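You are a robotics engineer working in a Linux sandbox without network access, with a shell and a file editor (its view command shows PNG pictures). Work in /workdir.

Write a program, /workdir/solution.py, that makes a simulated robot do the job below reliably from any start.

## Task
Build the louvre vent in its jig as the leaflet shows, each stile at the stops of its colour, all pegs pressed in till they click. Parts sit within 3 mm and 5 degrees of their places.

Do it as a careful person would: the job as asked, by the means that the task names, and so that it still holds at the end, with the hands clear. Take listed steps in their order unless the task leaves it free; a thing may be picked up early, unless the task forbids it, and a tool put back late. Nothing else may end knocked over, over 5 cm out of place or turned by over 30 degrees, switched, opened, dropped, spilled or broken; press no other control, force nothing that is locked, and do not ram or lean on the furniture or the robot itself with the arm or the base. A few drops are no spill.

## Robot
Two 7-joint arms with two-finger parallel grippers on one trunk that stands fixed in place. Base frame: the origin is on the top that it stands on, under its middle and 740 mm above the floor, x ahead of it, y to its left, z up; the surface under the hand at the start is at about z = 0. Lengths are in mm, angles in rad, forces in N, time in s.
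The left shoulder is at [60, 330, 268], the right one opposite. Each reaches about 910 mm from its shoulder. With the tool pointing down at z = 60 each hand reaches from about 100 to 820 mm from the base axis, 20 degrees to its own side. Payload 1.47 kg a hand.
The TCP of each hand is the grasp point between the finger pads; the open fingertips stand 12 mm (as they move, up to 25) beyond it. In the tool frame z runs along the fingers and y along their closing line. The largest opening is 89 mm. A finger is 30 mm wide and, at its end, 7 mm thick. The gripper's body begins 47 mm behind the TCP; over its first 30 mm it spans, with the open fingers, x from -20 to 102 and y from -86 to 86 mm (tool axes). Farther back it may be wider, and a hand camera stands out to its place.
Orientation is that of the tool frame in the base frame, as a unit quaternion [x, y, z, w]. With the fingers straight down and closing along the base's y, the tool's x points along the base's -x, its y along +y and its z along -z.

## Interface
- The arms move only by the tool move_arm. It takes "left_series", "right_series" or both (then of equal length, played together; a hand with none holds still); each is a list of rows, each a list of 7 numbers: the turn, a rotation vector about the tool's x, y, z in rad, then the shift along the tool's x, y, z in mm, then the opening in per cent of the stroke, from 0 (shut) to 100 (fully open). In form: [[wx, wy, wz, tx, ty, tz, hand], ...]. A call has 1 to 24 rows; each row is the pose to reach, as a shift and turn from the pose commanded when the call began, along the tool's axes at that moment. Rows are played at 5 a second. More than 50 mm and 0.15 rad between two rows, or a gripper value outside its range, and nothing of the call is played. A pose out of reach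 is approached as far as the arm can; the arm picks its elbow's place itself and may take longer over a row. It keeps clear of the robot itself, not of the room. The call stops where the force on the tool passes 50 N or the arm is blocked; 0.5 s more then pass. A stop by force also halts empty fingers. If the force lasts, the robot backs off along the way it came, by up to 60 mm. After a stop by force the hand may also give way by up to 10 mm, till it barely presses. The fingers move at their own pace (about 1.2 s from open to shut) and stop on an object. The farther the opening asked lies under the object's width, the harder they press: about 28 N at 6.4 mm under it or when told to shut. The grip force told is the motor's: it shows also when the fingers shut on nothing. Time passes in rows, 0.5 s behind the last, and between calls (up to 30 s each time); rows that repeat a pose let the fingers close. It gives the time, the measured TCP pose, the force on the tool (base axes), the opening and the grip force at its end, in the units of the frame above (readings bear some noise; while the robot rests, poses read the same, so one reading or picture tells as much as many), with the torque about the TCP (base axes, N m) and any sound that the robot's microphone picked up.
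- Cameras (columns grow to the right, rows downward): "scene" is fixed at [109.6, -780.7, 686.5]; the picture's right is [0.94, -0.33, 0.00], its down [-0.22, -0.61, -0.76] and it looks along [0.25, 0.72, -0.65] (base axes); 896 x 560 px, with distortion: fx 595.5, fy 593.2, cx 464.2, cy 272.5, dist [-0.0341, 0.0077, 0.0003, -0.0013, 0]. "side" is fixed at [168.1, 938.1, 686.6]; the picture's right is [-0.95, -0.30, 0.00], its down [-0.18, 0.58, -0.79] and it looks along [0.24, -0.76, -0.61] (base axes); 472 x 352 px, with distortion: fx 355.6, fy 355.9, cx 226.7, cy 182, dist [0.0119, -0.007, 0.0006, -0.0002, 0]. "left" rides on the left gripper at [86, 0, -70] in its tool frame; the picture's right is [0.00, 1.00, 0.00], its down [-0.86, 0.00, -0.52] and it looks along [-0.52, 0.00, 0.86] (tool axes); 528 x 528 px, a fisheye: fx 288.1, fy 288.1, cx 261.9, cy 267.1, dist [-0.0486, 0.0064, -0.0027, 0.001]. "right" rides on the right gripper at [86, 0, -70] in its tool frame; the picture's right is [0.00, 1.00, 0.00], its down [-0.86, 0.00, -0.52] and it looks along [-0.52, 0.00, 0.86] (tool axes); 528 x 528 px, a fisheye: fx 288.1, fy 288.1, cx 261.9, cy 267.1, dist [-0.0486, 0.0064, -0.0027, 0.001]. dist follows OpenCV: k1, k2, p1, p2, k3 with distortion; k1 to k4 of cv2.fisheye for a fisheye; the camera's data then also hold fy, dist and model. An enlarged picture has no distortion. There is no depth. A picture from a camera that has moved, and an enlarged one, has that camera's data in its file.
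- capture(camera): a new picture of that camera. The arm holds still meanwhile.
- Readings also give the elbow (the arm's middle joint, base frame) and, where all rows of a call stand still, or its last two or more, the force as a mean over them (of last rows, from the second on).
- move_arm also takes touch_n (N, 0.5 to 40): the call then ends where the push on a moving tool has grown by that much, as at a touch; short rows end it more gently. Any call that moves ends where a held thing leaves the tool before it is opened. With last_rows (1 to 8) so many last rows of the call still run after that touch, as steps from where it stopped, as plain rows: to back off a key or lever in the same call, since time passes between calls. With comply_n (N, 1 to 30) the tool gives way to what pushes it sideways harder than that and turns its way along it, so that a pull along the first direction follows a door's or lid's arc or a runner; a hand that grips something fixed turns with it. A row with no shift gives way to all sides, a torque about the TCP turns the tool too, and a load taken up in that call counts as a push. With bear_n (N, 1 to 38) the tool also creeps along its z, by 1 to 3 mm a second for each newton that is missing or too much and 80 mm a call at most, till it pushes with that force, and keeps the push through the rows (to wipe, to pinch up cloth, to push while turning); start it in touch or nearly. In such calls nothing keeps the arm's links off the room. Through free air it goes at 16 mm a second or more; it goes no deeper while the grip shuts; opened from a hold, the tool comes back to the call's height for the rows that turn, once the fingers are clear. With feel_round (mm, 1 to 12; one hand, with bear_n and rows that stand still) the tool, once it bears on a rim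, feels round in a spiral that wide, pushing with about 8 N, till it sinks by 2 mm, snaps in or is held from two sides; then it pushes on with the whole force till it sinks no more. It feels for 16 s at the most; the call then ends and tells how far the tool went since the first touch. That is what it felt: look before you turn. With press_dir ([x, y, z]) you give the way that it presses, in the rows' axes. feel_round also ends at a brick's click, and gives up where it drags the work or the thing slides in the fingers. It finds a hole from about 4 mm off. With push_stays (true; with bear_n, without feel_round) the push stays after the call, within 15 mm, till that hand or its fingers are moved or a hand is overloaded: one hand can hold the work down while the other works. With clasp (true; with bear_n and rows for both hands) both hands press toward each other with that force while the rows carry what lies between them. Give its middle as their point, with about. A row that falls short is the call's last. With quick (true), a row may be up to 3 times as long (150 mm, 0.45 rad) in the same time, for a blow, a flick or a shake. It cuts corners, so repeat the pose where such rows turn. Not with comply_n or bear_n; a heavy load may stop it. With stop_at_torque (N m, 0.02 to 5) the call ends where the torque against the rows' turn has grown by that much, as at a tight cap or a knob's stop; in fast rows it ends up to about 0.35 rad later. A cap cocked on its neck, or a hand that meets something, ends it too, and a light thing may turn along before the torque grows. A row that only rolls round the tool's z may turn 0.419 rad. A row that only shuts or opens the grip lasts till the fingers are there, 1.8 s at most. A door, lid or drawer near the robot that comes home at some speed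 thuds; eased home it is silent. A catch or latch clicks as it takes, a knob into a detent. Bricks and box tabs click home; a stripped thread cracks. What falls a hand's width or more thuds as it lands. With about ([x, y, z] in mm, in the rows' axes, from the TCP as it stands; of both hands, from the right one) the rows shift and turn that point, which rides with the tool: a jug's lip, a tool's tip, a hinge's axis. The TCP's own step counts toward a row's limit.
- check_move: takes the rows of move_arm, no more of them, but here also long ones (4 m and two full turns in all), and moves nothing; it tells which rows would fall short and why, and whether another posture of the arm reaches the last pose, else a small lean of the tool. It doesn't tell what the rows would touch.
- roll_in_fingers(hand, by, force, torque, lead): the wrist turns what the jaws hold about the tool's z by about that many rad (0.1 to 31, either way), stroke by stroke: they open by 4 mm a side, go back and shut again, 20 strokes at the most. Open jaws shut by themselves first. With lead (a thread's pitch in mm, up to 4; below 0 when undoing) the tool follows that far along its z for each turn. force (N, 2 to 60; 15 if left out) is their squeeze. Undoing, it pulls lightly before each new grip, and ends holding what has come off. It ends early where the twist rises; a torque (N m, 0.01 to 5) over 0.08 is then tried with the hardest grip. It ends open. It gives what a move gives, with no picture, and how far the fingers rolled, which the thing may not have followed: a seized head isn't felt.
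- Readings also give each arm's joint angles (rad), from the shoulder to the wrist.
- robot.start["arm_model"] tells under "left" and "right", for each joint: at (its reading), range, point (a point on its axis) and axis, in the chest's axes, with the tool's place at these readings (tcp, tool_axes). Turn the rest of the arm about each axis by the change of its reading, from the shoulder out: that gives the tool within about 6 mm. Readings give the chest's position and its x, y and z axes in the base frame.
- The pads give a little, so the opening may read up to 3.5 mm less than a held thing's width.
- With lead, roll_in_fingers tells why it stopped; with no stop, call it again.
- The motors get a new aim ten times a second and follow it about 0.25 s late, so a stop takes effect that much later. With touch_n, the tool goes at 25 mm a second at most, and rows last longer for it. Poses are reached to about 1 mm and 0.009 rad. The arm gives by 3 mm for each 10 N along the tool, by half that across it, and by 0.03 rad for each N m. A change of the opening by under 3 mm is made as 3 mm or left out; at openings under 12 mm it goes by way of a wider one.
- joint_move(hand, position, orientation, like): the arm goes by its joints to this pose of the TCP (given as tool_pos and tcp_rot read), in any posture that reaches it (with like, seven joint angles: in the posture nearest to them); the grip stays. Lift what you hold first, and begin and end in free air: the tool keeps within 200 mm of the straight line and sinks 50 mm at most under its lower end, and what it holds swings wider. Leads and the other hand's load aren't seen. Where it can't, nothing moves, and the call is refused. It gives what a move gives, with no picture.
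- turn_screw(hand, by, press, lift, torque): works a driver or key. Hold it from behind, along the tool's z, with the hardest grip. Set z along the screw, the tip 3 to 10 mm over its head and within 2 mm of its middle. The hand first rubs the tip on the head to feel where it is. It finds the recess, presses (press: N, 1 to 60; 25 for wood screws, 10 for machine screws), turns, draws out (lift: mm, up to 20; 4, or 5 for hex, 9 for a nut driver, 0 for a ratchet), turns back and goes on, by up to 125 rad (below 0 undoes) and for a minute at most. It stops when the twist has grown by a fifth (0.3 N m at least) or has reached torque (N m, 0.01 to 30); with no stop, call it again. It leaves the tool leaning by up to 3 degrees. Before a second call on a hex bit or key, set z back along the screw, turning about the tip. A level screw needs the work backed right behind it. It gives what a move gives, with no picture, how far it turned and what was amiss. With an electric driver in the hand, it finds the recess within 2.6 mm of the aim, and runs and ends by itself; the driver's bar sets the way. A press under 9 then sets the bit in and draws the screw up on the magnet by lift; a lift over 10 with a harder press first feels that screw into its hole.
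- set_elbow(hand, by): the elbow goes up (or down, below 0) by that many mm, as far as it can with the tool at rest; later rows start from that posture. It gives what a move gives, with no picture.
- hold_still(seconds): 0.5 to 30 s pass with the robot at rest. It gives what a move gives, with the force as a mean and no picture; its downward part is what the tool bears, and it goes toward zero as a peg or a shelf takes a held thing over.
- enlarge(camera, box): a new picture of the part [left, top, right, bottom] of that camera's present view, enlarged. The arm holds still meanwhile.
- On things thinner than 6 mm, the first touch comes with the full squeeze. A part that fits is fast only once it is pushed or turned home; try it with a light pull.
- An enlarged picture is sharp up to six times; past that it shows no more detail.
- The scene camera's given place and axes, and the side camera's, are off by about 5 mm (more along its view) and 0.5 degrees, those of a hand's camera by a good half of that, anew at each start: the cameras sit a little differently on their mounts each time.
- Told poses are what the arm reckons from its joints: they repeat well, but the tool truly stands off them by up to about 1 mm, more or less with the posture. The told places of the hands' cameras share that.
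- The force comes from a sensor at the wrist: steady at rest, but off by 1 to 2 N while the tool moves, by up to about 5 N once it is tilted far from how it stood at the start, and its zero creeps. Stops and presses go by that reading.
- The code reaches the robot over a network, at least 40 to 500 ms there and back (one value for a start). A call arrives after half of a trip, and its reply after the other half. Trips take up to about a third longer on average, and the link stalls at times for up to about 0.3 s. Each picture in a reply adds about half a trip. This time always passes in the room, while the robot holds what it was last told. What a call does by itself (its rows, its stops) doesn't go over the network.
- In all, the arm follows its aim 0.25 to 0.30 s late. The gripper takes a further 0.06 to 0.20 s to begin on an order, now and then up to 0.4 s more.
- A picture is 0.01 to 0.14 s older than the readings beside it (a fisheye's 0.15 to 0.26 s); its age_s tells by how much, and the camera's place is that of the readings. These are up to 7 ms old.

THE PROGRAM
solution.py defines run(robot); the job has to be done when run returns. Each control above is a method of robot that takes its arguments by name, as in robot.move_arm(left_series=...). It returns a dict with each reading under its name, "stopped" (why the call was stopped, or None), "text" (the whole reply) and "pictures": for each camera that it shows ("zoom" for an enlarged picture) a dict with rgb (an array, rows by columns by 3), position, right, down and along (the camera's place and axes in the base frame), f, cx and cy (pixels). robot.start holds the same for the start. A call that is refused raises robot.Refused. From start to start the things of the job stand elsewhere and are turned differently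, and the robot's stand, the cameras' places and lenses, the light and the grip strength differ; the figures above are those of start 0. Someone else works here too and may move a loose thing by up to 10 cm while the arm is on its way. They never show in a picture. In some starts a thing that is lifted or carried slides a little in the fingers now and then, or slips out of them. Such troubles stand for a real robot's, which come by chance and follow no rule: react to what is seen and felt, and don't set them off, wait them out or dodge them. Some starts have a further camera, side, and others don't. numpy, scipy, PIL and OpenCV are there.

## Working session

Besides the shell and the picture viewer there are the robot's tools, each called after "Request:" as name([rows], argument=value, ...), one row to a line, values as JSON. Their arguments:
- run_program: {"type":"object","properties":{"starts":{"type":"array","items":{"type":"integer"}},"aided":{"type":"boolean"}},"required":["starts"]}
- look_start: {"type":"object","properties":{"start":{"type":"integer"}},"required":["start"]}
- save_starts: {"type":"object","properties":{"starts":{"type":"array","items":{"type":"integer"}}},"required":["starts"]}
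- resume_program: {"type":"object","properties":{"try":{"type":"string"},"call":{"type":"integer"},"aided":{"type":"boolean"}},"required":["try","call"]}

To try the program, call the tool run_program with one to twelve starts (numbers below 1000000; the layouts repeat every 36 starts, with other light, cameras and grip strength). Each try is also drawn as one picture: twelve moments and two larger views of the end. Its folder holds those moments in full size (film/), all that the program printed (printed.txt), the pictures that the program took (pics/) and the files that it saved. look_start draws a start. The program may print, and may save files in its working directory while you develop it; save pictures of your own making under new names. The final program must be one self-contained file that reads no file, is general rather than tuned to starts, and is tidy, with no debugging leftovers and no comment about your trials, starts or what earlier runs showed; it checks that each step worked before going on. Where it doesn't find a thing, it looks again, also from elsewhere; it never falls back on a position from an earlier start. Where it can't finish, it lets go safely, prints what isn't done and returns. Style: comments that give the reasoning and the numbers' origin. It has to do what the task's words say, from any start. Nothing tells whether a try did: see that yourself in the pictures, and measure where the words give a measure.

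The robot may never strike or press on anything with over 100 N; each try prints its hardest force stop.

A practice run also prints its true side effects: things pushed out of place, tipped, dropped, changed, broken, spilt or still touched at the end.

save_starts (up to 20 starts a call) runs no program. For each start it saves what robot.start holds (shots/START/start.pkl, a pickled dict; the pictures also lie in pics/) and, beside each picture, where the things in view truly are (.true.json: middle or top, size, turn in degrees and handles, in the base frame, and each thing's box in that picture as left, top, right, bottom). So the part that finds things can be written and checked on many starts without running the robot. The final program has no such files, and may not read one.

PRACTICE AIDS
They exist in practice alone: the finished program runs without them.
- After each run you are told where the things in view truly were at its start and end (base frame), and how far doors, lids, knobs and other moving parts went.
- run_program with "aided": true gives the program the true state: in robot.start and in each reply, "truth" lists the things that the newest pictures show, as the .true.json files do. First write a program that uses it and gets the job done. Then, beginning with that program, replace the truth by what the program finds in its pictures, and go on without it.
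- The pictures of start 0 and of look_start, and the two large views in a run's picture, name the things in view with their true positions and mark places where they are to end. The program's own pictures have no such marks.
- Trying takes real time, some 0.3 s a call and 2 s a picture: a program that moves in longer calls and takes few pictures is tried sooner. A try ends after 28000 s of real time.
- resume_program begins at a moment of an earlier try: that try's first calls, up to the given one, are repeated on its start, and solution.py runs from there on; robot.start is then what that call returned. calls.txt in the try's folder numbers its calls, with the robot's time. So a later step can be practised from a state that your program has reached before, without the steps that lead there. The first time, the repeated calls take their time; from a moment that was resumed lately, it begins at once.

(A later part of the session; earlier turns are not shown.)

```bash
cd /workdir && cat src/f_bench.py
```

```text
# ---------------------------------------------------------------------------------------------
# The bench: what stands on it, and how a hand gets about without touching it
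# ---------------------------------------------------------------------------------------------

class Thing:
    def __init__(self, shape, place, fixed=False):
        self.shape, self.place = shape, place
        self.fixed = fixed      # part of the room, or already in its place in the vent
        self.clicked = False
        self.views = []         # of a thing that rests at an unknown height and tilt: where it was found

    @property
    def middle(self):
        return apply(self.place, self.shape.middle)

    @property
    def top(self):
        """The level of the face that is up; at its middle, if the thing is tilted."""
        return self.middle[2] + ((self.shape.body(1e4) - self.shape.middle) @ upward(self.place)).max()

    @property
    def standing(self):
        return self.place[2, 2] > 0.9

    @property
    def on_end(self):
        """A peg that stands, on its tip or on its head."""
        return isinstance(self.shape, Peg) and abs(self.place[2, 2]) > 0.9

    @property
    def faces(self):
        """The faces by which a long part can be lifted, the most upward first. A slat that
        stands or slants may be in a slot or in its grooves, and only comes out by its edge."""
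        if self.shape is SLAT and self.place[2, 2] > 0.6:
            return [EZ]
        faces = sorted((EY, -EY, EZ, -EZ), key=lambda face: -self.place[2, :3] @ face)
        return [face for face in faces if self.place[2, :3] @ face > 0.45]

    def solids(self, grow=0.0):
        return self.shape.solids(self.place, grow)

    def off(self, seat):
        """How far its furthest corner is from where it should be."""
        corners = self.shape.body(1e4)
        return np.linalg.norm(apply(self.place, corners) - apply(seat, corners), axis=1).max()


# How a thing can rest: its pose but for x, y and yaw, the height of its top, and the share of its
# edges that a true find shows (look-alikes stay below it).
Rest = namedtuple("Rest", "pose top share")
RESTS = {
    RED_STILE: [Rest(np.eye(4), 40, 0.6)],
    BLUE_STILE: [Rest(np.eye(4), 40, 0.6)],
    RAIL: [Rest(np.eye(4), 40, 0.62)],
    SLAT: [Rest(shift(z=30), 52, 0.55)],
    BLOCK: [Rest(np.eye(4), BLOCK_TOP, 0.6)],
    BEAD: [Rest(np.eye(4), 12, 0.65)],
    CORNER_PEG: [Rest(shift(z=5) @ turn(EY, np.pi / 2) @ shift(z=-27), 5, 0.68)],
    BUTTON_PEG: [Rest(shift(7, 0, 7.85) @ turn(EY, np.radians(79)) @ shift(z=-26), 6, 0.52),    # on tip and head
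                 Rest(shift(7, 0, 8) @ turn(EY, np.pi / 2) @ shift(z=-26), 8, 0.52),            # on its head's side
                 Rest(shift(z=BUTTON_PEG.length) @ turn(EX, np.pi), 12, 0.55)],                 # on its head
}


def rolled(shape, half_height, quarters):
    place = shift(z=half_height) @ turn(EX, quarters * np.pi / 2) @ shift(z=-shape.middle[2])
    return Rest(place, 2 * half_height, 0.58)


FALLEN = {shape: rests[:1] for shape, rests in RESTS.items()}       # how it can rest after a fall
FALLEN[BUTTON_PEG] += RESTS[BUTTON_PEG][2:]
FALLEN[SLAT] = [rolled(SLAT, 4, 1), Rest(shift(z=18), 40, 0.58)]
FALLEN[RAIL] += [rolled(RAIL, 15, 1), rolled(RAIL, 20, 2)]
for stile in (RED_STILE, BLUE_STILE):
    FALLEN[stile] += [rolled(stile, 16, 1), rolled(stile, 16, -1), rolled(stile, 20, 2)]
for peg in (CORNER_PEG, BUTTON_PEG):        # one that slips out upright may land on its flat tip
    FALLEN[peg].append(Rest(np.eye(4), peg.length, 0.58))
LEVELS = (0, PLATE, 24, 38, FRAME_TOP, FRAME_TOP + 12)      # tops that a part may fall on
SURE = 0.8      # the mark of a fallen thing that is plainly seen; look-alikes stay well below it
KIT = {RED_STILE: 1, BLUE_STILE: 1, RAIL: 2, SLAT: 5, BLOCK: 1, BEAD: 2, CORNER_PEG: 4, BUTTON_PEG: 4}


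def in_axes_of(place, turns, shifts):
    """A spread that is given about and along the bench's axes, in the axes of a thing."""
    mix = place[:3, :3].T ** 2
    return np.sqrt(np.r_[mix @ np.square(turns), mix @ np.square(shifts)])


class Bench:
    def __init__(self, robot):
        self.both = [Arm(robot, side) for side in ("right", "left")]
        self.arms = self.both           # those that can work at the jig
        self.back = np.inf              # the hands keep in front of this x
        self.active = None
        self.things = []
        self.missed = []                # where a peg seemed to stand in the block, but could not be taken

    def all(self, shape, fixed=None):
        return [thing for thing in self.things if thing.shape is shape and fixed in (None, thing.fixed)]

    def solids(self, *but, seen=np.eye(4)):
        """The boxes of all things but some, for what they hide. seen is where the jig appears."""
        return [(seen @ middle, half) for thing in self.things if thing not in but and thing.shape is not POST
                for middle, half in thing.solids(-0.25)]

    # ----- Getting about

    def room(self, tool, gap, but=None, load=()):
        """How far the hand, and the boxes that it carries, stay from all other things."""
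        boxes = [*hand_boxes(gap), *load]
        middles = np.array([(tool @ middle)[:3, 3] for middle, _ in boxes])
        spans = np.array([np.abs((tool @ middle)[:3, :3]) @ half for middle, half in boxes])
        heights = (middles - spans)[:, 2]
        # The fingers may come down to the bench itself, within its error and that of what they are to take.
        if heights[:4].min() < min(0, but.shape.lowest(but.place) if but else 0) - 1:
            return heights.min()
        room = min(60, heights[4:].min(), self.back - (middles + spans)[:, 0].max())
        for thing in self.things:
            if thing is not but and np.linalg.norm(thing.place[:3, 3] - tool[:3, 3]) < thing.shape.radius + 330:
                centre = apply(inv(tool), thing.place[:3, 3])[None]
                near = [one for one in (load if thing.shape is POST else boxes)
                        if distances(centre, [one])[0] < thing.shape.radius + room]
                if near:
                    room = min(room, distances(apply(inv(tool) @ thing.place, thing.shape.skin), near).min())
                if near and room < 12:      # a finger's corner may point between the skin's points
                    room = min(room, distances(apply(tool, finger_corners(gap)), thing.solids()).min())
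        return room

    def peg_routes(self, arm, goal, load):
        """A peg that slips out must neither fall between the slats nor roll far, and it is hard to pick
        up beside something or at the arm's foot. So it is carried over open bench, as low as things allow."""
        def tip(tool):
            return (tool @ inv(arm.grip))[:3, 3]

        parts, lines = np.linspace(0, 1, 20), []
        ring = [(x, y) for x in (-175, -140, 150) for y in (-185, 185, tip(goal)[1])]
        solids = self.solids(arm.load)
        for vias in itertools.chain(*(itertools.permutations(ring, count) for count in range(3))):
            corners = np.array([tip(arm.aimed)[:2], *vias, tip(goal)[:2]])
            marks = np.r_[0, np.cumsum(np.linalg.norm(np.diff(corners, axis=0), axis=1))]
            line = np.array([np.interp(parts * marks[-1], marks, values) for values in corners.T]).T
            over_vent = ramp((np.abs(line) - (107, 132)).max(1), 25, -25)
            beside = ramp(distances(np.c_[line, 0 * parts + 8], solids), 45, 15)
            at_foot = ramp(np.linalg.norm(line - arm.shoulder[:2], axis=1), 190, 140)
            lines.append((marks[-1] * (1 + 8 * over_vent + 1.5 * beside + 2 * at_foot).mean(), len(lines), line))
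        turning = [arm.blend(arm.drawn_in(arm.aimed), arm.drawn_in(goal), part) for part in parts]
        for _, _, line in sorted(lines)[:8]:
            level = [pose((*spot, 0) - tip(tool)) @ tool for spot, tool in zip(line, turning)]
            heights = [next((z for z in range(25, 200, 15)
                             if self.room(shift(z=z) @ tool, arm.gap, arm.load, load) >= 20), np.inf) for tool in level]
            if max(heights) < np.inf:
                way = [shift(z=z) @ tool for z, tool in zip(ndimage.maximum_filter1d(heights, 3), level)]
                if max(map(arm.strain, way)) < np.inf:
                    yield way + [goal]

    def routes(self, arm, goal, gap):
        """Ways up, across and down: first the low ones that keep 25 mm from everything, then the freest.
        The way that does not rise at all is for a hand that has to stay under the other arm's shoulder."""
        load = arm.load.shape.solids(inv(arm.grip)) if arm.load else ()
        start, tight = arm.aimed, []
        short = apart(start, goal) < 150 and angle_apart(start, goal) < 0.3
        if apart(start, goal) < 12 and angle_apart(start, goal) < 0.1:
            yield [goal]
        if arm.load and isinstance(arm.load.shape, Peg):
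            yield from self.peg_routes(arm, goal, load)
        for height, round_about in itertools.product((110, 140, 170, 230, 340, 0), (False, True)):
            up, down = (shift(z=max(0, height - end[2, 3])) @ end for end in (start, goal))
            across = (up, down) if short else (arm.drawn_in(up), arm.drawn_in(down))
            way = distinct([up, across[0], *[arm.detour(*across)] * round_about, across[1], down])
            steps = arm.between(way, 35, 0.3)[:-1]
            room = min([self.room(tool, gap, arm.load, load) for tool in steps], default=60)
            cramped = any(arm.cramp(tool) > 0 for tool in steps)
            way = distinct([start, *way, goal])[1:] or [goal]
            if room >= 25 and not cramped:
                yield way
            else:
                tight.append((min(room, 25) - 10 * cramped, -len(tight), way))
        tight.sort(reverse=True)
        yield from (way for room, _, way in tight if room >= min(8, tight[0][0]))

    def travel(self, arm, goal, opening=None):
        self.use(arm)
        for _ in range(3):
            routes = self.routes(arm, goal, max(arm.gap, opening or 0))
            first = next(routes)
            way = next(filter(arm.can_follow, itertools.chain([first], routes)), first)
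            arm.sweep(*way, goal, opening=opening)      # the last pose twice, to come to rest
            arm.raise_elbow()
            if apart(arm.tool, goal) < 2.5 and angle_apart(arm.tool, goal) < 0.03:
                return
            if arm.wound:
                self.freshen(arm)
        raise Trouble(f"the {arm.side} hand fell short of its aim")

    def park(self, arm):
        """Out to the arm's own side, 330 mm up: higher than the leaflets, clear of the other arm."""
        bearing = 1.0 if arm.side == "left" else -1.0
        goal = inv(arm.origin) @ flat(*arm.told_shoulder[:2], 330, bearing) @ shift(330) @ HALF_TURN @ DOWN
        for again in range(3):
            if apart(arm.tool, goal) > 20:
                if arm.wound and (again or arm.tool[2, 3] > 200):
                    arm.move(shift(z=40) @ arm.aimed)
                    arm.roll_back()
                routes = self.routes(arm, goal, arm.gap)
                first = next(routes)
                arm.sweep(*next(filter(arm.can_follow, itertools.chain([first], routes)), first))
                arm.raise_elbow()

    def freshen(self, arm):
        """Untangle an arm's joints where there is room for it."""
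        self.use(arm)
        self.park(arm)
        if arm.tool[2, 3] > 250:
            arm.unwind()

    def use(self, arm):
        """One arm works at a time."""
        if arm is not self.active:
            for other in self.both:
                if other is not arm:
                    self.park(other)
            self.active = arm

    def view_pose(self, arm, point, distance, yaw, slant):
        """The camera looks at the point from that far, slant rad off the plumb line."""
        tool = turn(EZ, yaw) @ turn(EY, np.arctan2(-arm.camera[0, 2], arm.camera[2, 2]) - slant) @ DOWN
        return pose(point - distance * (tool @ arm.camera)[:3, 2] - (tool @ arm.camera)[:3, 3]) @ tool

    def look_over(self, point, height):
        """Bring a camera over a point, or as near to that as a hand gets. Returns its arm, or None."""
        options = []
        for arm, yaw, back in itertools.product(self.arms, np.arange(12) * np.pi / 6, (0, 70, 140, 210)):
            spot = point[:2] + back * unit(arm.shoulder[:2] + (380, 0) - point[:2])
            # The hand hides what lies far toward the fingers, so the point is kept 12 degrees
            # from the camera's plumb line.
            tool = flat(*spot, height + CAMERA_AT[2], yaw) @ shift(CAMERA_AT[0] - 0.2 * height) @ DOWN
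            cost = arm.strain(tool) + back / 25 + 2.5 * (arm is not self.active) + angle_apart(arm.tool, tool) / 4
            options.append((cost, len(options), arm, tool))
        for cost, _, arm, tool in sorted(options):
            if cost < np.inf and self.room(tool, FULL_GAP) > 25:
                self.use(arm)
                if arm.reaches([tool]):
                    with contextlib.suppress(Trouble):      # a view from short of it will do
                        self.travel(arm, tool, FULL_GAP)
                    return arm
        return None

    # ----- The jig, and each camera's calibration on it

    def jig_views(self):
        """The pictures from the start, then new ones from high up, near and far from each shoulder."""
        for arm in self.arms:
            yield arm.first_view
        for arm, (x, y) in itertools.product(self.arms, ((340, -200), (340, 100), (480, -100))):
            side = 1 if arm.side == "left" else -1
            self.travel(arm, flat(*(arm.shoulder[:2] + (x, y * side)), 380, np.pi) @ DOWN, FULL_GAP)
            yield arm.look()

    def find_jig(self):
        """From here on, all poses are in the jig's frame."""
        for arm in self.both:
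            arm.roll_back()
        for view in self.jig_views():
            plan = Plan(view, view.eye + 100 * view.frame[:3, 2], 420, PLATE, 2.0)
            for guess in itertools.islice(plan.search(JIG, np.eye(4), 0.04), 2):
                guess = max(guess, guess @ HALF_TURN, key=lambda place: plan.looks_like(JIG, place, np.mean))
                place, share = fit([view], JIG, guess, [0.005, 0.005, 0.04, 5, 5, 4], 5)
                origin = flat(*place[:2, 3], 0, yaw_of(place))
                note("jig", to_six(place), share, plan.looks_like(JIG, origin, np.mean))
                if share > 0.55 and plan.looks_like(JIG, origin, np.mean) > 0.3:
                    for arm in self.arms:
                        arm.origin = origin
                    feet = [(0, 0)] + [arm.told_shoulder[:2] for arm in self.arms]
                    self.things = [Thing(JIG, np.eye(4), True)]
                    self.things += [Thing(POST, inv(origin) @ shift(*foot), True) for foot in feet]
                    return
        raise Trouble("the jig was not found")

    def find_leaflet(self):
< truncated lines 281-421 >
...or _, _, thing in sorted(finds, reverse=True):
                if len(self.all(shape)) == KIT[shape] or self.overlaps(shape, thing.place):
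                    continue
                if small:
                    # A peg is only some 30 pixels long, and shadows pass for one. Enlarged, they don't.
                    close = self.look_at(arm, thing)
                    thing.place, share = self.measure(close, thing, 1.5, widely=True)
                    note("close", thing.middle, share)
                    show(close, [thing], "close")
                    if share < rest.share or self.overlaps(shape, thing.place):
                        continue
                self.things.append(thing)

    def fallen_guesses(self, view, shape, centre):
        """The likeliest poses for each way in which the shape can rest, at each level."""
        small, known = isinstance(shape, Peg), [(middle, half + 2) for middle, half in self.solids()]
        for rest, level in itertools.product(FALLEN[shape], LEVELS):
            plan = Plan(view, centre, 150 + shape.radius, level + rest.top, 1.25 if small else 2.0)
            places = itertools.islice(plan.search(shape, shift(z=level) @ rest.pose, 0.13 if small else 0.04), 30)
            yield from itertools.islice((place for place in places if not hidden(
                np.array([[*apply(place, shape.middle)[:2], plan.z + 3]]), view.eye, known)[0]),
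                1 + KIT[shape] - len(self.all(shape)))

    def settle(self, thing):
        """Fit a long thing to all its views: one view leaves open how high it lies and how it is
        tilted. So it is lifted and swung about its top, again and again while that helps."""
        share, others = 0.0, self.solids()
        rolls = (0.4, 0.8) if thing.shape is SLAT else (0.4,)
        for _ in range(4):
            ray, along = unit(thing.middle - thing.views[-1].eye), thing.place[:3, 0]
            top = pose((*thing.middle[:2], thing.top))
            swings = [0.15 * np.cross(EZ, along), *np.outer(rolls, along)]
            guesses = [pose(far * ray) @ top @ turn(swing) @ inv(top) @ thing.place
                       for swing in [0 * along, *swings, *np.negative(swings)] for far in (0, 9, -9)]
            spread = in_axes_of(thing.place, (0.2, 0.2, 0.06), (6, 6, 10))
            thing.place = best_fit(thing.views, thing.shape, guesses, spread, 6.0, others)[0]
            before, (thing.place, share) = share, fit(thing.views, thing.shape, thing.place, spread, 3.0, others)
            if not max(before + 0.03, 0.3) < share < 0.75:
                break

    def known_edges(self, view):
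        """The edges of all known things in a view: their points, pixels, tangents, and how well they show."""
        edges = [(np.zeros((0, 3)), np.zeros((0, 2)), np.zeros((0, 2)), np.zeros(0))]
        for thing in self.things:
            points, pixels, tangents, scale, _ = drawn_edges(view, thing.shape, thing.place, self.solids(thing))
            edges.append((apply(thing.place, points), pixels, tangents, edge_marks(view, pixels, tangents, scale)))
        return [np.concatenate(column) for column in zip(*edges)]

    def own_share(self, view, thing, known):
        """The share of a find's edges that show. Edges that belong to known things count for
        little. Those that show where it should hide them count against it, as do ends out of sight."""
        points, known_pixels, known_tangents, known_marks = known
        _, pixels, tangents, scale, lengthwise = drawn_edges(view, thing.shape, thing.place, self.solids(thing))
        marks = edge_marks(view, pixels, tangents, np.maximum(0.25 * scale, 1.0))
        ways = (known_pixels - pixels[:, None]) / scale[:, None, None]
        normals = tangents[:, ::-1] * (1, -1)
        along, across = (np.abs(np.einsum("ikc,ic->ik", ways, axis)) for axis in (tangents, normals))
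        borrowed = ((across < 1.3) & (along < 2.5) & (np.abs(tangents @ known_tangents.T) > 0.97)).any(1)
        through = known_marks[hidden(points, view.eye, thing.solids(-1.5))]
        share = share_of(np.where(borrowed, np.minimum(marks, 0.35), marks), lengthwise)
        share *= 1 - 0.4 * overshoot(view, thing.shape, thing.place, self.solids(thing))
        unseen = 1 - view.sees(apply(thing.place, thing.shape.body(1e4))).mean()
        return share - 0.6 * np.maximum(through - 0.3, 0).sum() / (len(through) + 8) - 0.4 * unseen

    def search_fallen(self, arm, views, shape, centre, hints):
        """What may have come to rest anywhere near centre, on its side or on other things, each
        with a mark. hints are poses in a seat or a slot that it may have dropped into."""
        small, view, rough = isinstance(shape, Peg), views[-1], []
        known = [self.known_edges(one) for one in views]
        hints = [hint for hint in hints if view.sees(hint[None, :3, 3])[0]]
        for guess in hints + list(self.fallen_guesses(view, shape, centre)):
            thing = Thing(shape, guess)
            thing.views = [view]
            thing.place, share = self.measure(view, thing, 2.0 if small else 6.0)
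            if share > 0.25 and self.could_rest(thing, hints, 12):
                mark = self.own_share(view, thing, known[-1]) + self.colour_mark(view, thing) / 3
                rough.append((mark, len(rough), thing))
        finds, tried = [], []
        for _, _, thing in sorted(rough, reverse=True):
            corners = apply(thing.place, shape.body(1e4))
            if len(tried) == 8 or any(np.linalg.norm(corners[:, None] - other, axis=2).min(1).max() < 5
                                      for other in tried):
                continue
            tried.append(corners)
            if small:
                thing.views = [self.look_at(arm, thing)]
                thing.place, _ = self.measure(thing.views[0], thing, 1.5, widely=True)
                share = self.own_share(thing.views[0], thing, self.known_edges(thing.views[0]))
            else:
                thing.views = list(views)
                self.settle(thing)
                share = np.mean([self.own_share(one, thing, edges) for one, edges in zip(views, known)])
            looks = self.colour_mark(view, thing)
            note("fallen", shape.name, to_six(thing.place), share, looks, self.could_rest(thing, hints, 3.5), self.would_topple(thing))
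            if share > 0.35 and looks > 0.2 and self.could_rest(thing, hints, 3.5):
                finds.append((share + looks / 5 - 0.15 * self.would_topple(thing), thing))
        return finds

    def colour_mark(self, view, thing):
        shape, small = thing.shape, isinstance(thing.shape, Peg)
        if thing.on_end:
            return 0.5      # its colours do not show from above
        plan = Plan(view, thing.middle, shape.radius + 40, thing.top, 1.25 if small else 2.0)
        # Only its tag tells one stile from the other, so none of its colours may be amiss.
        return plan.looks_like(shape, thing.place, min if thing.standing and not shape.symmetric else np.mean)

    def could_rest(self, thing, hints, slack):
        """Whether the thing is borne by something and sunk into nothing, within slack mm."""
        points, sunk = apply(thing.place, thing.shape.skin), self.overlaps(thing.shape, thing.place, slack)
        if any(apart(thing.place, hint) < 8 and abs(thing.place[:3, 2] @ hint[:3, 2]) > 0.97 for hint in hints):
            # Holes and grooves are not left out of the boxes, so a part in its seat overlaps them.
            return not any(other.shape is thing.shape for other in sunk)
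        lowest = points[:, 2].min()
        return not sunk and lowest > -slack and min(lowest, distances(points, self.solids()).min()) < slack

    def would_topple(self, thing):
        """Whether the thing's middle lies clearly outside the points that may bear it."""
        points = apply(thing.place, thing.shape.skin)
        heights = np.minimum(points[:, 2], distances(points, self.solids(thing)))
        feet = points[heights < max(heights.min(), 0) + 3.5, :2].astype(np.float32)
        return cv2.pointPolygonTest(cv2.convexHull(feet), thing.middle[:2].tolist(), True) < -4

    def search_block(self):
        """Which pegs stand in the block's holes."""
        for block in self.all(BLOCK):
            arm = self.look_over(block.middle, 210)
            if not arm:
                continue
            view = arm.look(np.vstack([apply(shift(z=z) @ block.place, BLOCK.body(1e4)) for z in (0, 38)]))
            block.place = max((self.measure(view, Thing(BLOCK, block.place @ spin), 4.0, but=block)
                               for spin in (np.eye(4), HALF_TURN)), key=lambda result: result[1])[0]
            mouth = lattice(box(-2, 2, -2, 2, 12, 12), 2)
            rim = [apply(turn(EZ, k * np.pi / 8), (7.5, 0, 12)) for k in range(16)]
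            for x, y in itertools.product(BLOCK_HOLES, (18, -18)):
                foot = block.place @ shift(x, y, BLOCK_FLOOR)
                # An empty hole is less than half as bright as the shady side of its rim. A pale peg
                # fills it with light; a black one shows by its outline.
                light = (np.median(view.brightness(apply(foot, mouth)))
                         / np.percentile(view.brightness(apply(foot, rim)), 20))
                share = fit([view], BUTTON_PEG, foot, [0.03, 0.03, 0, 0.7, 0.7, 0.7], 1.5, block.solids(-0.25))[1]
                shape = CORNER_PEG if y > 0 and light > 0.55 else BUTTON_PEG if share > 0.5 else None
                note("hole", x, y, light, share)
                if (shape in self.missing(KIT) and self.overlaps(shape, foot) in ([], [block])
                        and sum(apart(foot, place) < 4 for place in self.missed) < 3):
                    self.things.append(Thing(shape, foot))

    def missing(self, shapes):
        return [shape for shape in shapes if len(self.all(shape)) < KIT[shape]]

    def survey(self, shapes, near, height, looks):
        """Look over a point, then over the bench round it, until nothing of these shapes is missing."""
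        grid = np.array(list(itertools.product((-120, 60, 240), (-440, -250, 0, 250, 440))), float)
        near = np.array(near[:2], float)
        spots = sorted((spot for spot in grid if np.linalg.norm(spot - near) > 60),
                       key=lambda spot: np.linalg.norm(spot - near))
        for spot in [near, *spots][:looks]:
            if not self.missing(shapes):
                break
            arm = self.look_over(spot, height)
            view = arm and arm.look()
            for shape in self.missing(shapes) if arm else ():
                self.search(arm, view, shape, spot, 1.1 * height)

    def find_again(self, lost, hints):
        """Look for a thing that was moved or fell: from above its last place, then from round about."""
        shape, count, small = lost.shape, len(self.all(lost.shape)), isinstance(lost.shape, Peg)
        if small and lost.standing and distances(lost.place[None, :3, 3], [
                one for block in self.all(BLOCK) for one in block.solids()])[0] < 0:
            # It stood in the block, which may have been moved with all that stands in it.
            self.things = [thing for thing in self.things if thing.shape is not BLOCK
                           and (thing.fixed or not isinstance(thing.shape, Peg) or not thing.standing)]
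            self.missed.append(lost.place)
            self.survey([BLOCK], lost.middle, 300, 5)
            self.search_block()
        views, finds = [], []
        for aside in ((-60, 50), (20, -30), (-70, -110), (70, 110), (-130, 60), (90, -120)):
            if len(self.all(shape)) > count or any(mark > SURE for mark, _ in finds):
                break
            centre = max([(0.6, lost), *finds], key=lambda find: find[0])[1].middle
            arm = self.look_over(centre[:2] + aside, 270)
            if not arm:
                continue
            view = arm.look()
            views = [*views[-1:], view]
            # Whatever moved this thing may have moved its neighbours.
            for thing in [thing for thing in self.things if not thing.fixed and apart(thing.place, lost.place) < 160]:
                if (not (isinstance(thing.shape, Peg) and thing.standing) and thing.shape is not BLOCK
                        and view.sees(apply(thing.place, thing.shape.skin)).all()
                        and not self.confirm(arm, thing, 3.0, widely=not isinstance(thing.shape, Peg), view=view)):
                    self.things.remove(thing)
                    count -= thing.shape is shape
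            for other in self.missing(KIT):
                if other is not shape or small:
                    self.search(arm, view, other, lost.middle, 300)
            # A long part's height takes two views to tell; a peg's shows by its size when enlarged.
            if len(self.all(shape)) <= count and (len(views) > 1 or small):
                finds += self.search_fallen(arm, views, shape, centre, hints)
        if small and len(self.all(shape)) <= count and not any(mark > SURE for mark, _ in finds):
            self.survey([shape], lost.middle, 300, 16)      # it may have rolled a long way
        for mark, thing in sorted(finds, key=lambda find: -find[0]):
            # More than one is missing where the rack was moved; then all of them show equally well.
            if (shape in self.missing(KIT) and (mark > SURE or len(self.all(shape)) <= count)
                    and not any(other.shape is shape for other in self.overlaps(shape, thing.place))):
                self.things.append(thing)
                show(thing.views[-1], [thing], "fallen")

    def screened(self, thing, tool):
        """Whether other things hide most of a fallen thing from the camera of a hand at this pose."""
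        return not thing.standing and hidden(
            apply(thing.place, thing.shape.body(8.0)), apply(tool, CAMERA_AT), self.solids(thing)).mean() > 0.5

    def confirm(self, arm, thing, reach, widely=False, view=None, least=0.5):
        """Measure a resting thing from where the hand is. False if it is not there any more."""
        if self.screened(thing, arm.tool):
            return True     # the fingers will have to tell
        if view is None or isinstance(thing.shape, Peg):
            view = self.look_at(arm, thing)
        place, share = self.measure(view, thing, reach, widely)
        if thing.views:     # they help to place it, but only the new view tells that it is still there
            share = fit([view], thing.shape, place, np.zeros(6), reach, self.solids(thing))[1]
        note("confirm", thing.shape.name, arm.side, share, to_six(inv(thing.place) @ place))
        show(view, [Thing(thing.shape, place)], "take")
        # A pale peg hardly stands out from its block, nor a fallen part from the vent.
        if share > min(least, 0.3 if thing.shape is CORNER_PEG and thing.standing else 0.4 if thing.views else 1):
            thing.place = place
            return True
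        return False
```

```bash
cd /workdir && sed -n 278,425p src/f_bench.py
```

```text
        raise Trouble("the jig was not found")

    def find_leaflet(self):
        """It is the one tall thing near the work. Until it is found, the hands stay above it."""
        for spot in ((60, 0), (100, -150), (100, 150)):
            arm = self.look_over(np.array(spot, float), 420)
            if arm is None:
                continue
            view = arm.look()
            plan = Plan(view, (150, spot[1]), 400, 0, 3.0)
            for guess in itertools.islice(plan.search(LEAFLET, np.eye(4), 0.03), 3):
                # Its long lower edge makes the search vague about where along it the leaflet stands.
                guesses = [guess @ shift(y=y) for y in (0, 30, -30, 60, -60)]
                place, share = best_fit([view], LEAFLET, guesses, [0.002, 0.03, 0.04, 20, 20, 1], 18, enough=0.88)
                note("leaflet", to_six(place), share)
                if share > 0.78:
                    self.things.append(Thing(LEAFLET, place, True))
                    self.back = place[0, 3] + LEAFLET_FOOT      # a wall stands somewhere behind it
                    return
        raise Trouble("the leaflet was not found")

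    def sight_jig(self, arm):
        """Measure the jig from several sides and slants: pairs of the camera's told pose and the jig's
        pose before the camera. The bench round the jig also gives this camera's colour cast."""
        outward = np.arctan2(*-arm.shoulder[1::-1]) + np.pi
        bench = lattice(box(-170, 170, -200, 200, 0, 0), 10)
        bench = bench[distances(bench, JIG.boxes) > 15]
        sightings, colours = [], []
        for twist, slant in ((1.7, 0.15), (1.7, 0.85), (0, 0.55), (0, 0.1), (-1.7, 0.15), (-1.7, 0.85)):
            tools = [self.view_pose(arm, np.r_[out * unit(-arm.shoulder[:2]), PLATE], 270, outward + twist, slant)
                     for out in (0, 50, -50, 100)]
            tool = min(tools, key=arm.strain)
            if arm.strain(tool) == np.inf or self.room(tool, FULL_GAP) < 25:
                continue
            self.use(arm)
            if arm.wound:
                self.freshen(arm)
            if not arm.reaches([tool]):
                continue
            self.travel(arm, tool, FULL_GAP)
            view, others = arm.look(), self.solids(*self.all(JIG))
            place, _ = fit([view], JIG, np.eye(4), [0.02] * 3 + [8] * 3, 10, others)
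            place, share = fit([view], JIG, place, [0.02] * 3 + [8] * 3, 2, others)
            if share > 0.45:
                sightings.append((view.told, inv(view.frame) @ place))
                colours.append(view.sample(view.rgb, view.pixels(bench))[view.sees(bench)])
                arm.tint = np.median(np.vstack(colours), axis=0) + 2
        return sightings

    def calibrate(self, arm, sightings, doubt):
        """The camera's true place on the hand, and the jig's in this arm's reckoning: only the right
        camera place makes all sightings agree. doubt is how far the jig may be off, in mm."""
        spread = np.repeat([0.006, 4, doubt / 1000, doubt], 3)

        def misses(twelve):
            mount, origin = from_six(twelve[:6]), arm.origin @ from_six(twelve[6:])
            errors = [to_six(inv(origin) @ camera @ mount @ jig) / ([0.002] * 3 + [0.4] * 3)
                      for camera, jig in sightings]
            return np.concatenate([*errors, twelve / spread])

        twelve = np.zeros(12)
        for loss in ("soft_l1", "cauchy"):      # the second all but ignores a view that was misread
            twelve = optimize.least_squares(misses, twelve, x_scale=([0.01] * 3 + [1] * 3) * 2, loss=loss, f_scale=2).x
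        arm.mount, arm.origin = from_six(twelve[:6]), arm.origin @ from_six(twelve[6:])
        note("calib", arm.side, len(sightings), twelve[:3] * 1000, twelve[3:6], twelve[6:9] * 1000, twelve[9:], np.abs(misses(np.r_[twelve[:6], np.zeros(6)]))[:-12].reshape(-1, 6).max(1, initial=0))

    def calibrate_arms(self):
        """An arm that hardly gets to the jig takes the other's reckoning of it, and only relays stray parts."""
        sightings = {arm: self.sight_jig(arm) for arm in self.both[::-1]}
        able = [arm for arm in sightings if len(sightings[arm]) >= 4]
        if not able:
            raise Trouble("no hand gets round the jig to measure it")
        self.arms = able
        for arm in able:
            self.calibrate(arm, sightings[arm], 100)
        for arm in set(self.both) - set(able):
            arm.origin = able[0].origin
            self.calibrate(arm, sightings[arm], 1)

    # ----- The loose parts

    def guesses_for(self, view, thing):
        """Poses near a resting thing's own to start fits from, since a fit may catch a wrong edge."""
        shape = thing.shape
        if not isinstance(shape, Peg):
            offsets = ((0, 0), (0, 3.5), (0, -3.5), (6, 0), (-6, 0), (0, 7), (0, -7))
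            return [thing.place @ shift(x, y) for x, y in offsets]
        if thing.on_end or thing.views:
            return [thing.place @ shift(x, y) for x, y in itertools.product((0, 2.5, -2.5), repeat=2)]
        # A lying peg rolls, and its shadow is as dark as itself: it is searched for anew.
        plan, middle = Plan(view, thing.middle, 1.1 * shape.length, thing.middle[2], 0.6), shift(z=shape.length / 2)
        finds = []
        for rest in RESTS[shape]:
            places = itertools.islice(plan.search(shape, rest.pose, 0.07), 4)
            finds += [place @ middle for place in places
                      if np.linalg.norm((place @ middle)[:2, 3] - thing.middle[:2]) < 15][:1]
        if shape is CORNER_PEG:     # its two ends look much alike
            finds += [place @ turn(EX, np.pi) for place in finds]
        return [place @ shift(y=aside) @ turn(EX, swing) @ inv(middle) for aside in (0, 1.3, -1.3, 2.6, -2.6)
                for swing in (0, 0.08, -0.08) for place in finds] or [thing.place]

    def measure(self, view, thing, reach, widely=False, but=None):
        """Fit a resting thing anew. Returns its pose and the share of its edges that were found."""
        spin = min(0.1, reach / thing.shape.radius)
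        in_hole = isinstance(thing.shape, Peg) and thing.standing
        lean = 0.05 if thing.shape is BUTTON_PEG else 0.003     # a corner peg stands plumb on its broad tip
        tilt, rise = (0.1, 6) if thing.views else (lean, 2) if in_hole else (0.01, 1)
        spread = in_axes_of(thing.place, (tilt, tilt, spin), (reach, reach, rise))
        if thing.shape is SLAT and thing.standing and not thing.views:
            spread[[0, 1, 5]] = 0.06, 0, 0.4 * reach        # its slot in the rack lets it lean, but holds it level
        guesses = self.guesses_for(view, thing) if widely else [thing.place]
        views = [view] + [other for other in thing.views if other is not view]
        return best_fit(views, thing.shape, guesses, spread, reach, self.solids(thing, but))

    def overlaps(self, shape, place, depth=1.5):
        """The things that this one would be sunk into, with its skin or with its very core."""
        skin, core = apply(place, shape.skin), np.array([middle[:3, 3] for middle, _ in shape.solids(place)])
        return [thing for thing in self.things if (thing.shape, shape) != (RACK, SLAT)
                and ((distances(skin, thing.solids()) < -depth).mean() > 0.03
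                     or distances(core, thing.solids()).min() < -1)]

    def look_at(self, arm, thing):
        if isinstance(thing.shape, Peg):
            return arm.look(apply(thing.place, thing.shape.body(1e4) * 1.3))
        return arm.look()

    def search(self, arm, view, shape, centre, radius):
        """Add to the known things what the view shows of this shape."""
        small = isinstance(shape, Peg)
        for rest in RESTS[shape]:
            plan, known = Plan(view, centre, radius, rest.top, 1.25 if small else 2.0), self.solids()
            guesses = (Thing(shape, guess) for guess in plan.search(shape, rest.pose, 0.13 if small else 0.04))
            guesses = (thing for thing in itertools.islice(guesses, 60)
                       if not hidden(np.array([[*thing.middle[:2], rest.top]]), view.eye, known)[0])
            finds = []
            for thing in itertools.islice(guesses, KIT[shape] + 4):
                thing.place, share = self.measure(view, thing, 2.0 if small else 5.0)
                looks = plan.looks_like(shape, thing.place)
                in_sight = view.sees(apply(thing.place, shape.skin)).mean()
                note("cand", shape.name, thing.middle, share, looks, in_sight) if share > 0.4 and looks > 0.1 else 0
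                if (share > (0.42 if small else rest.share) and looks > 0.25 and in_sight > 0.85
                        and thing.middle[0] < self.back):
                    finds.append((share + looks / 4, len(finds), thing))
            for _, _, thing in sorted(finds, reverse=True):
                if len(self.all(shape)) == KIT[shape] or self.overlaps(shape, thing.place):
                    continue
                if small:
                    # A peg is only some 30 pixels long, and shadows pass for one. Enlarged, they don't.
```

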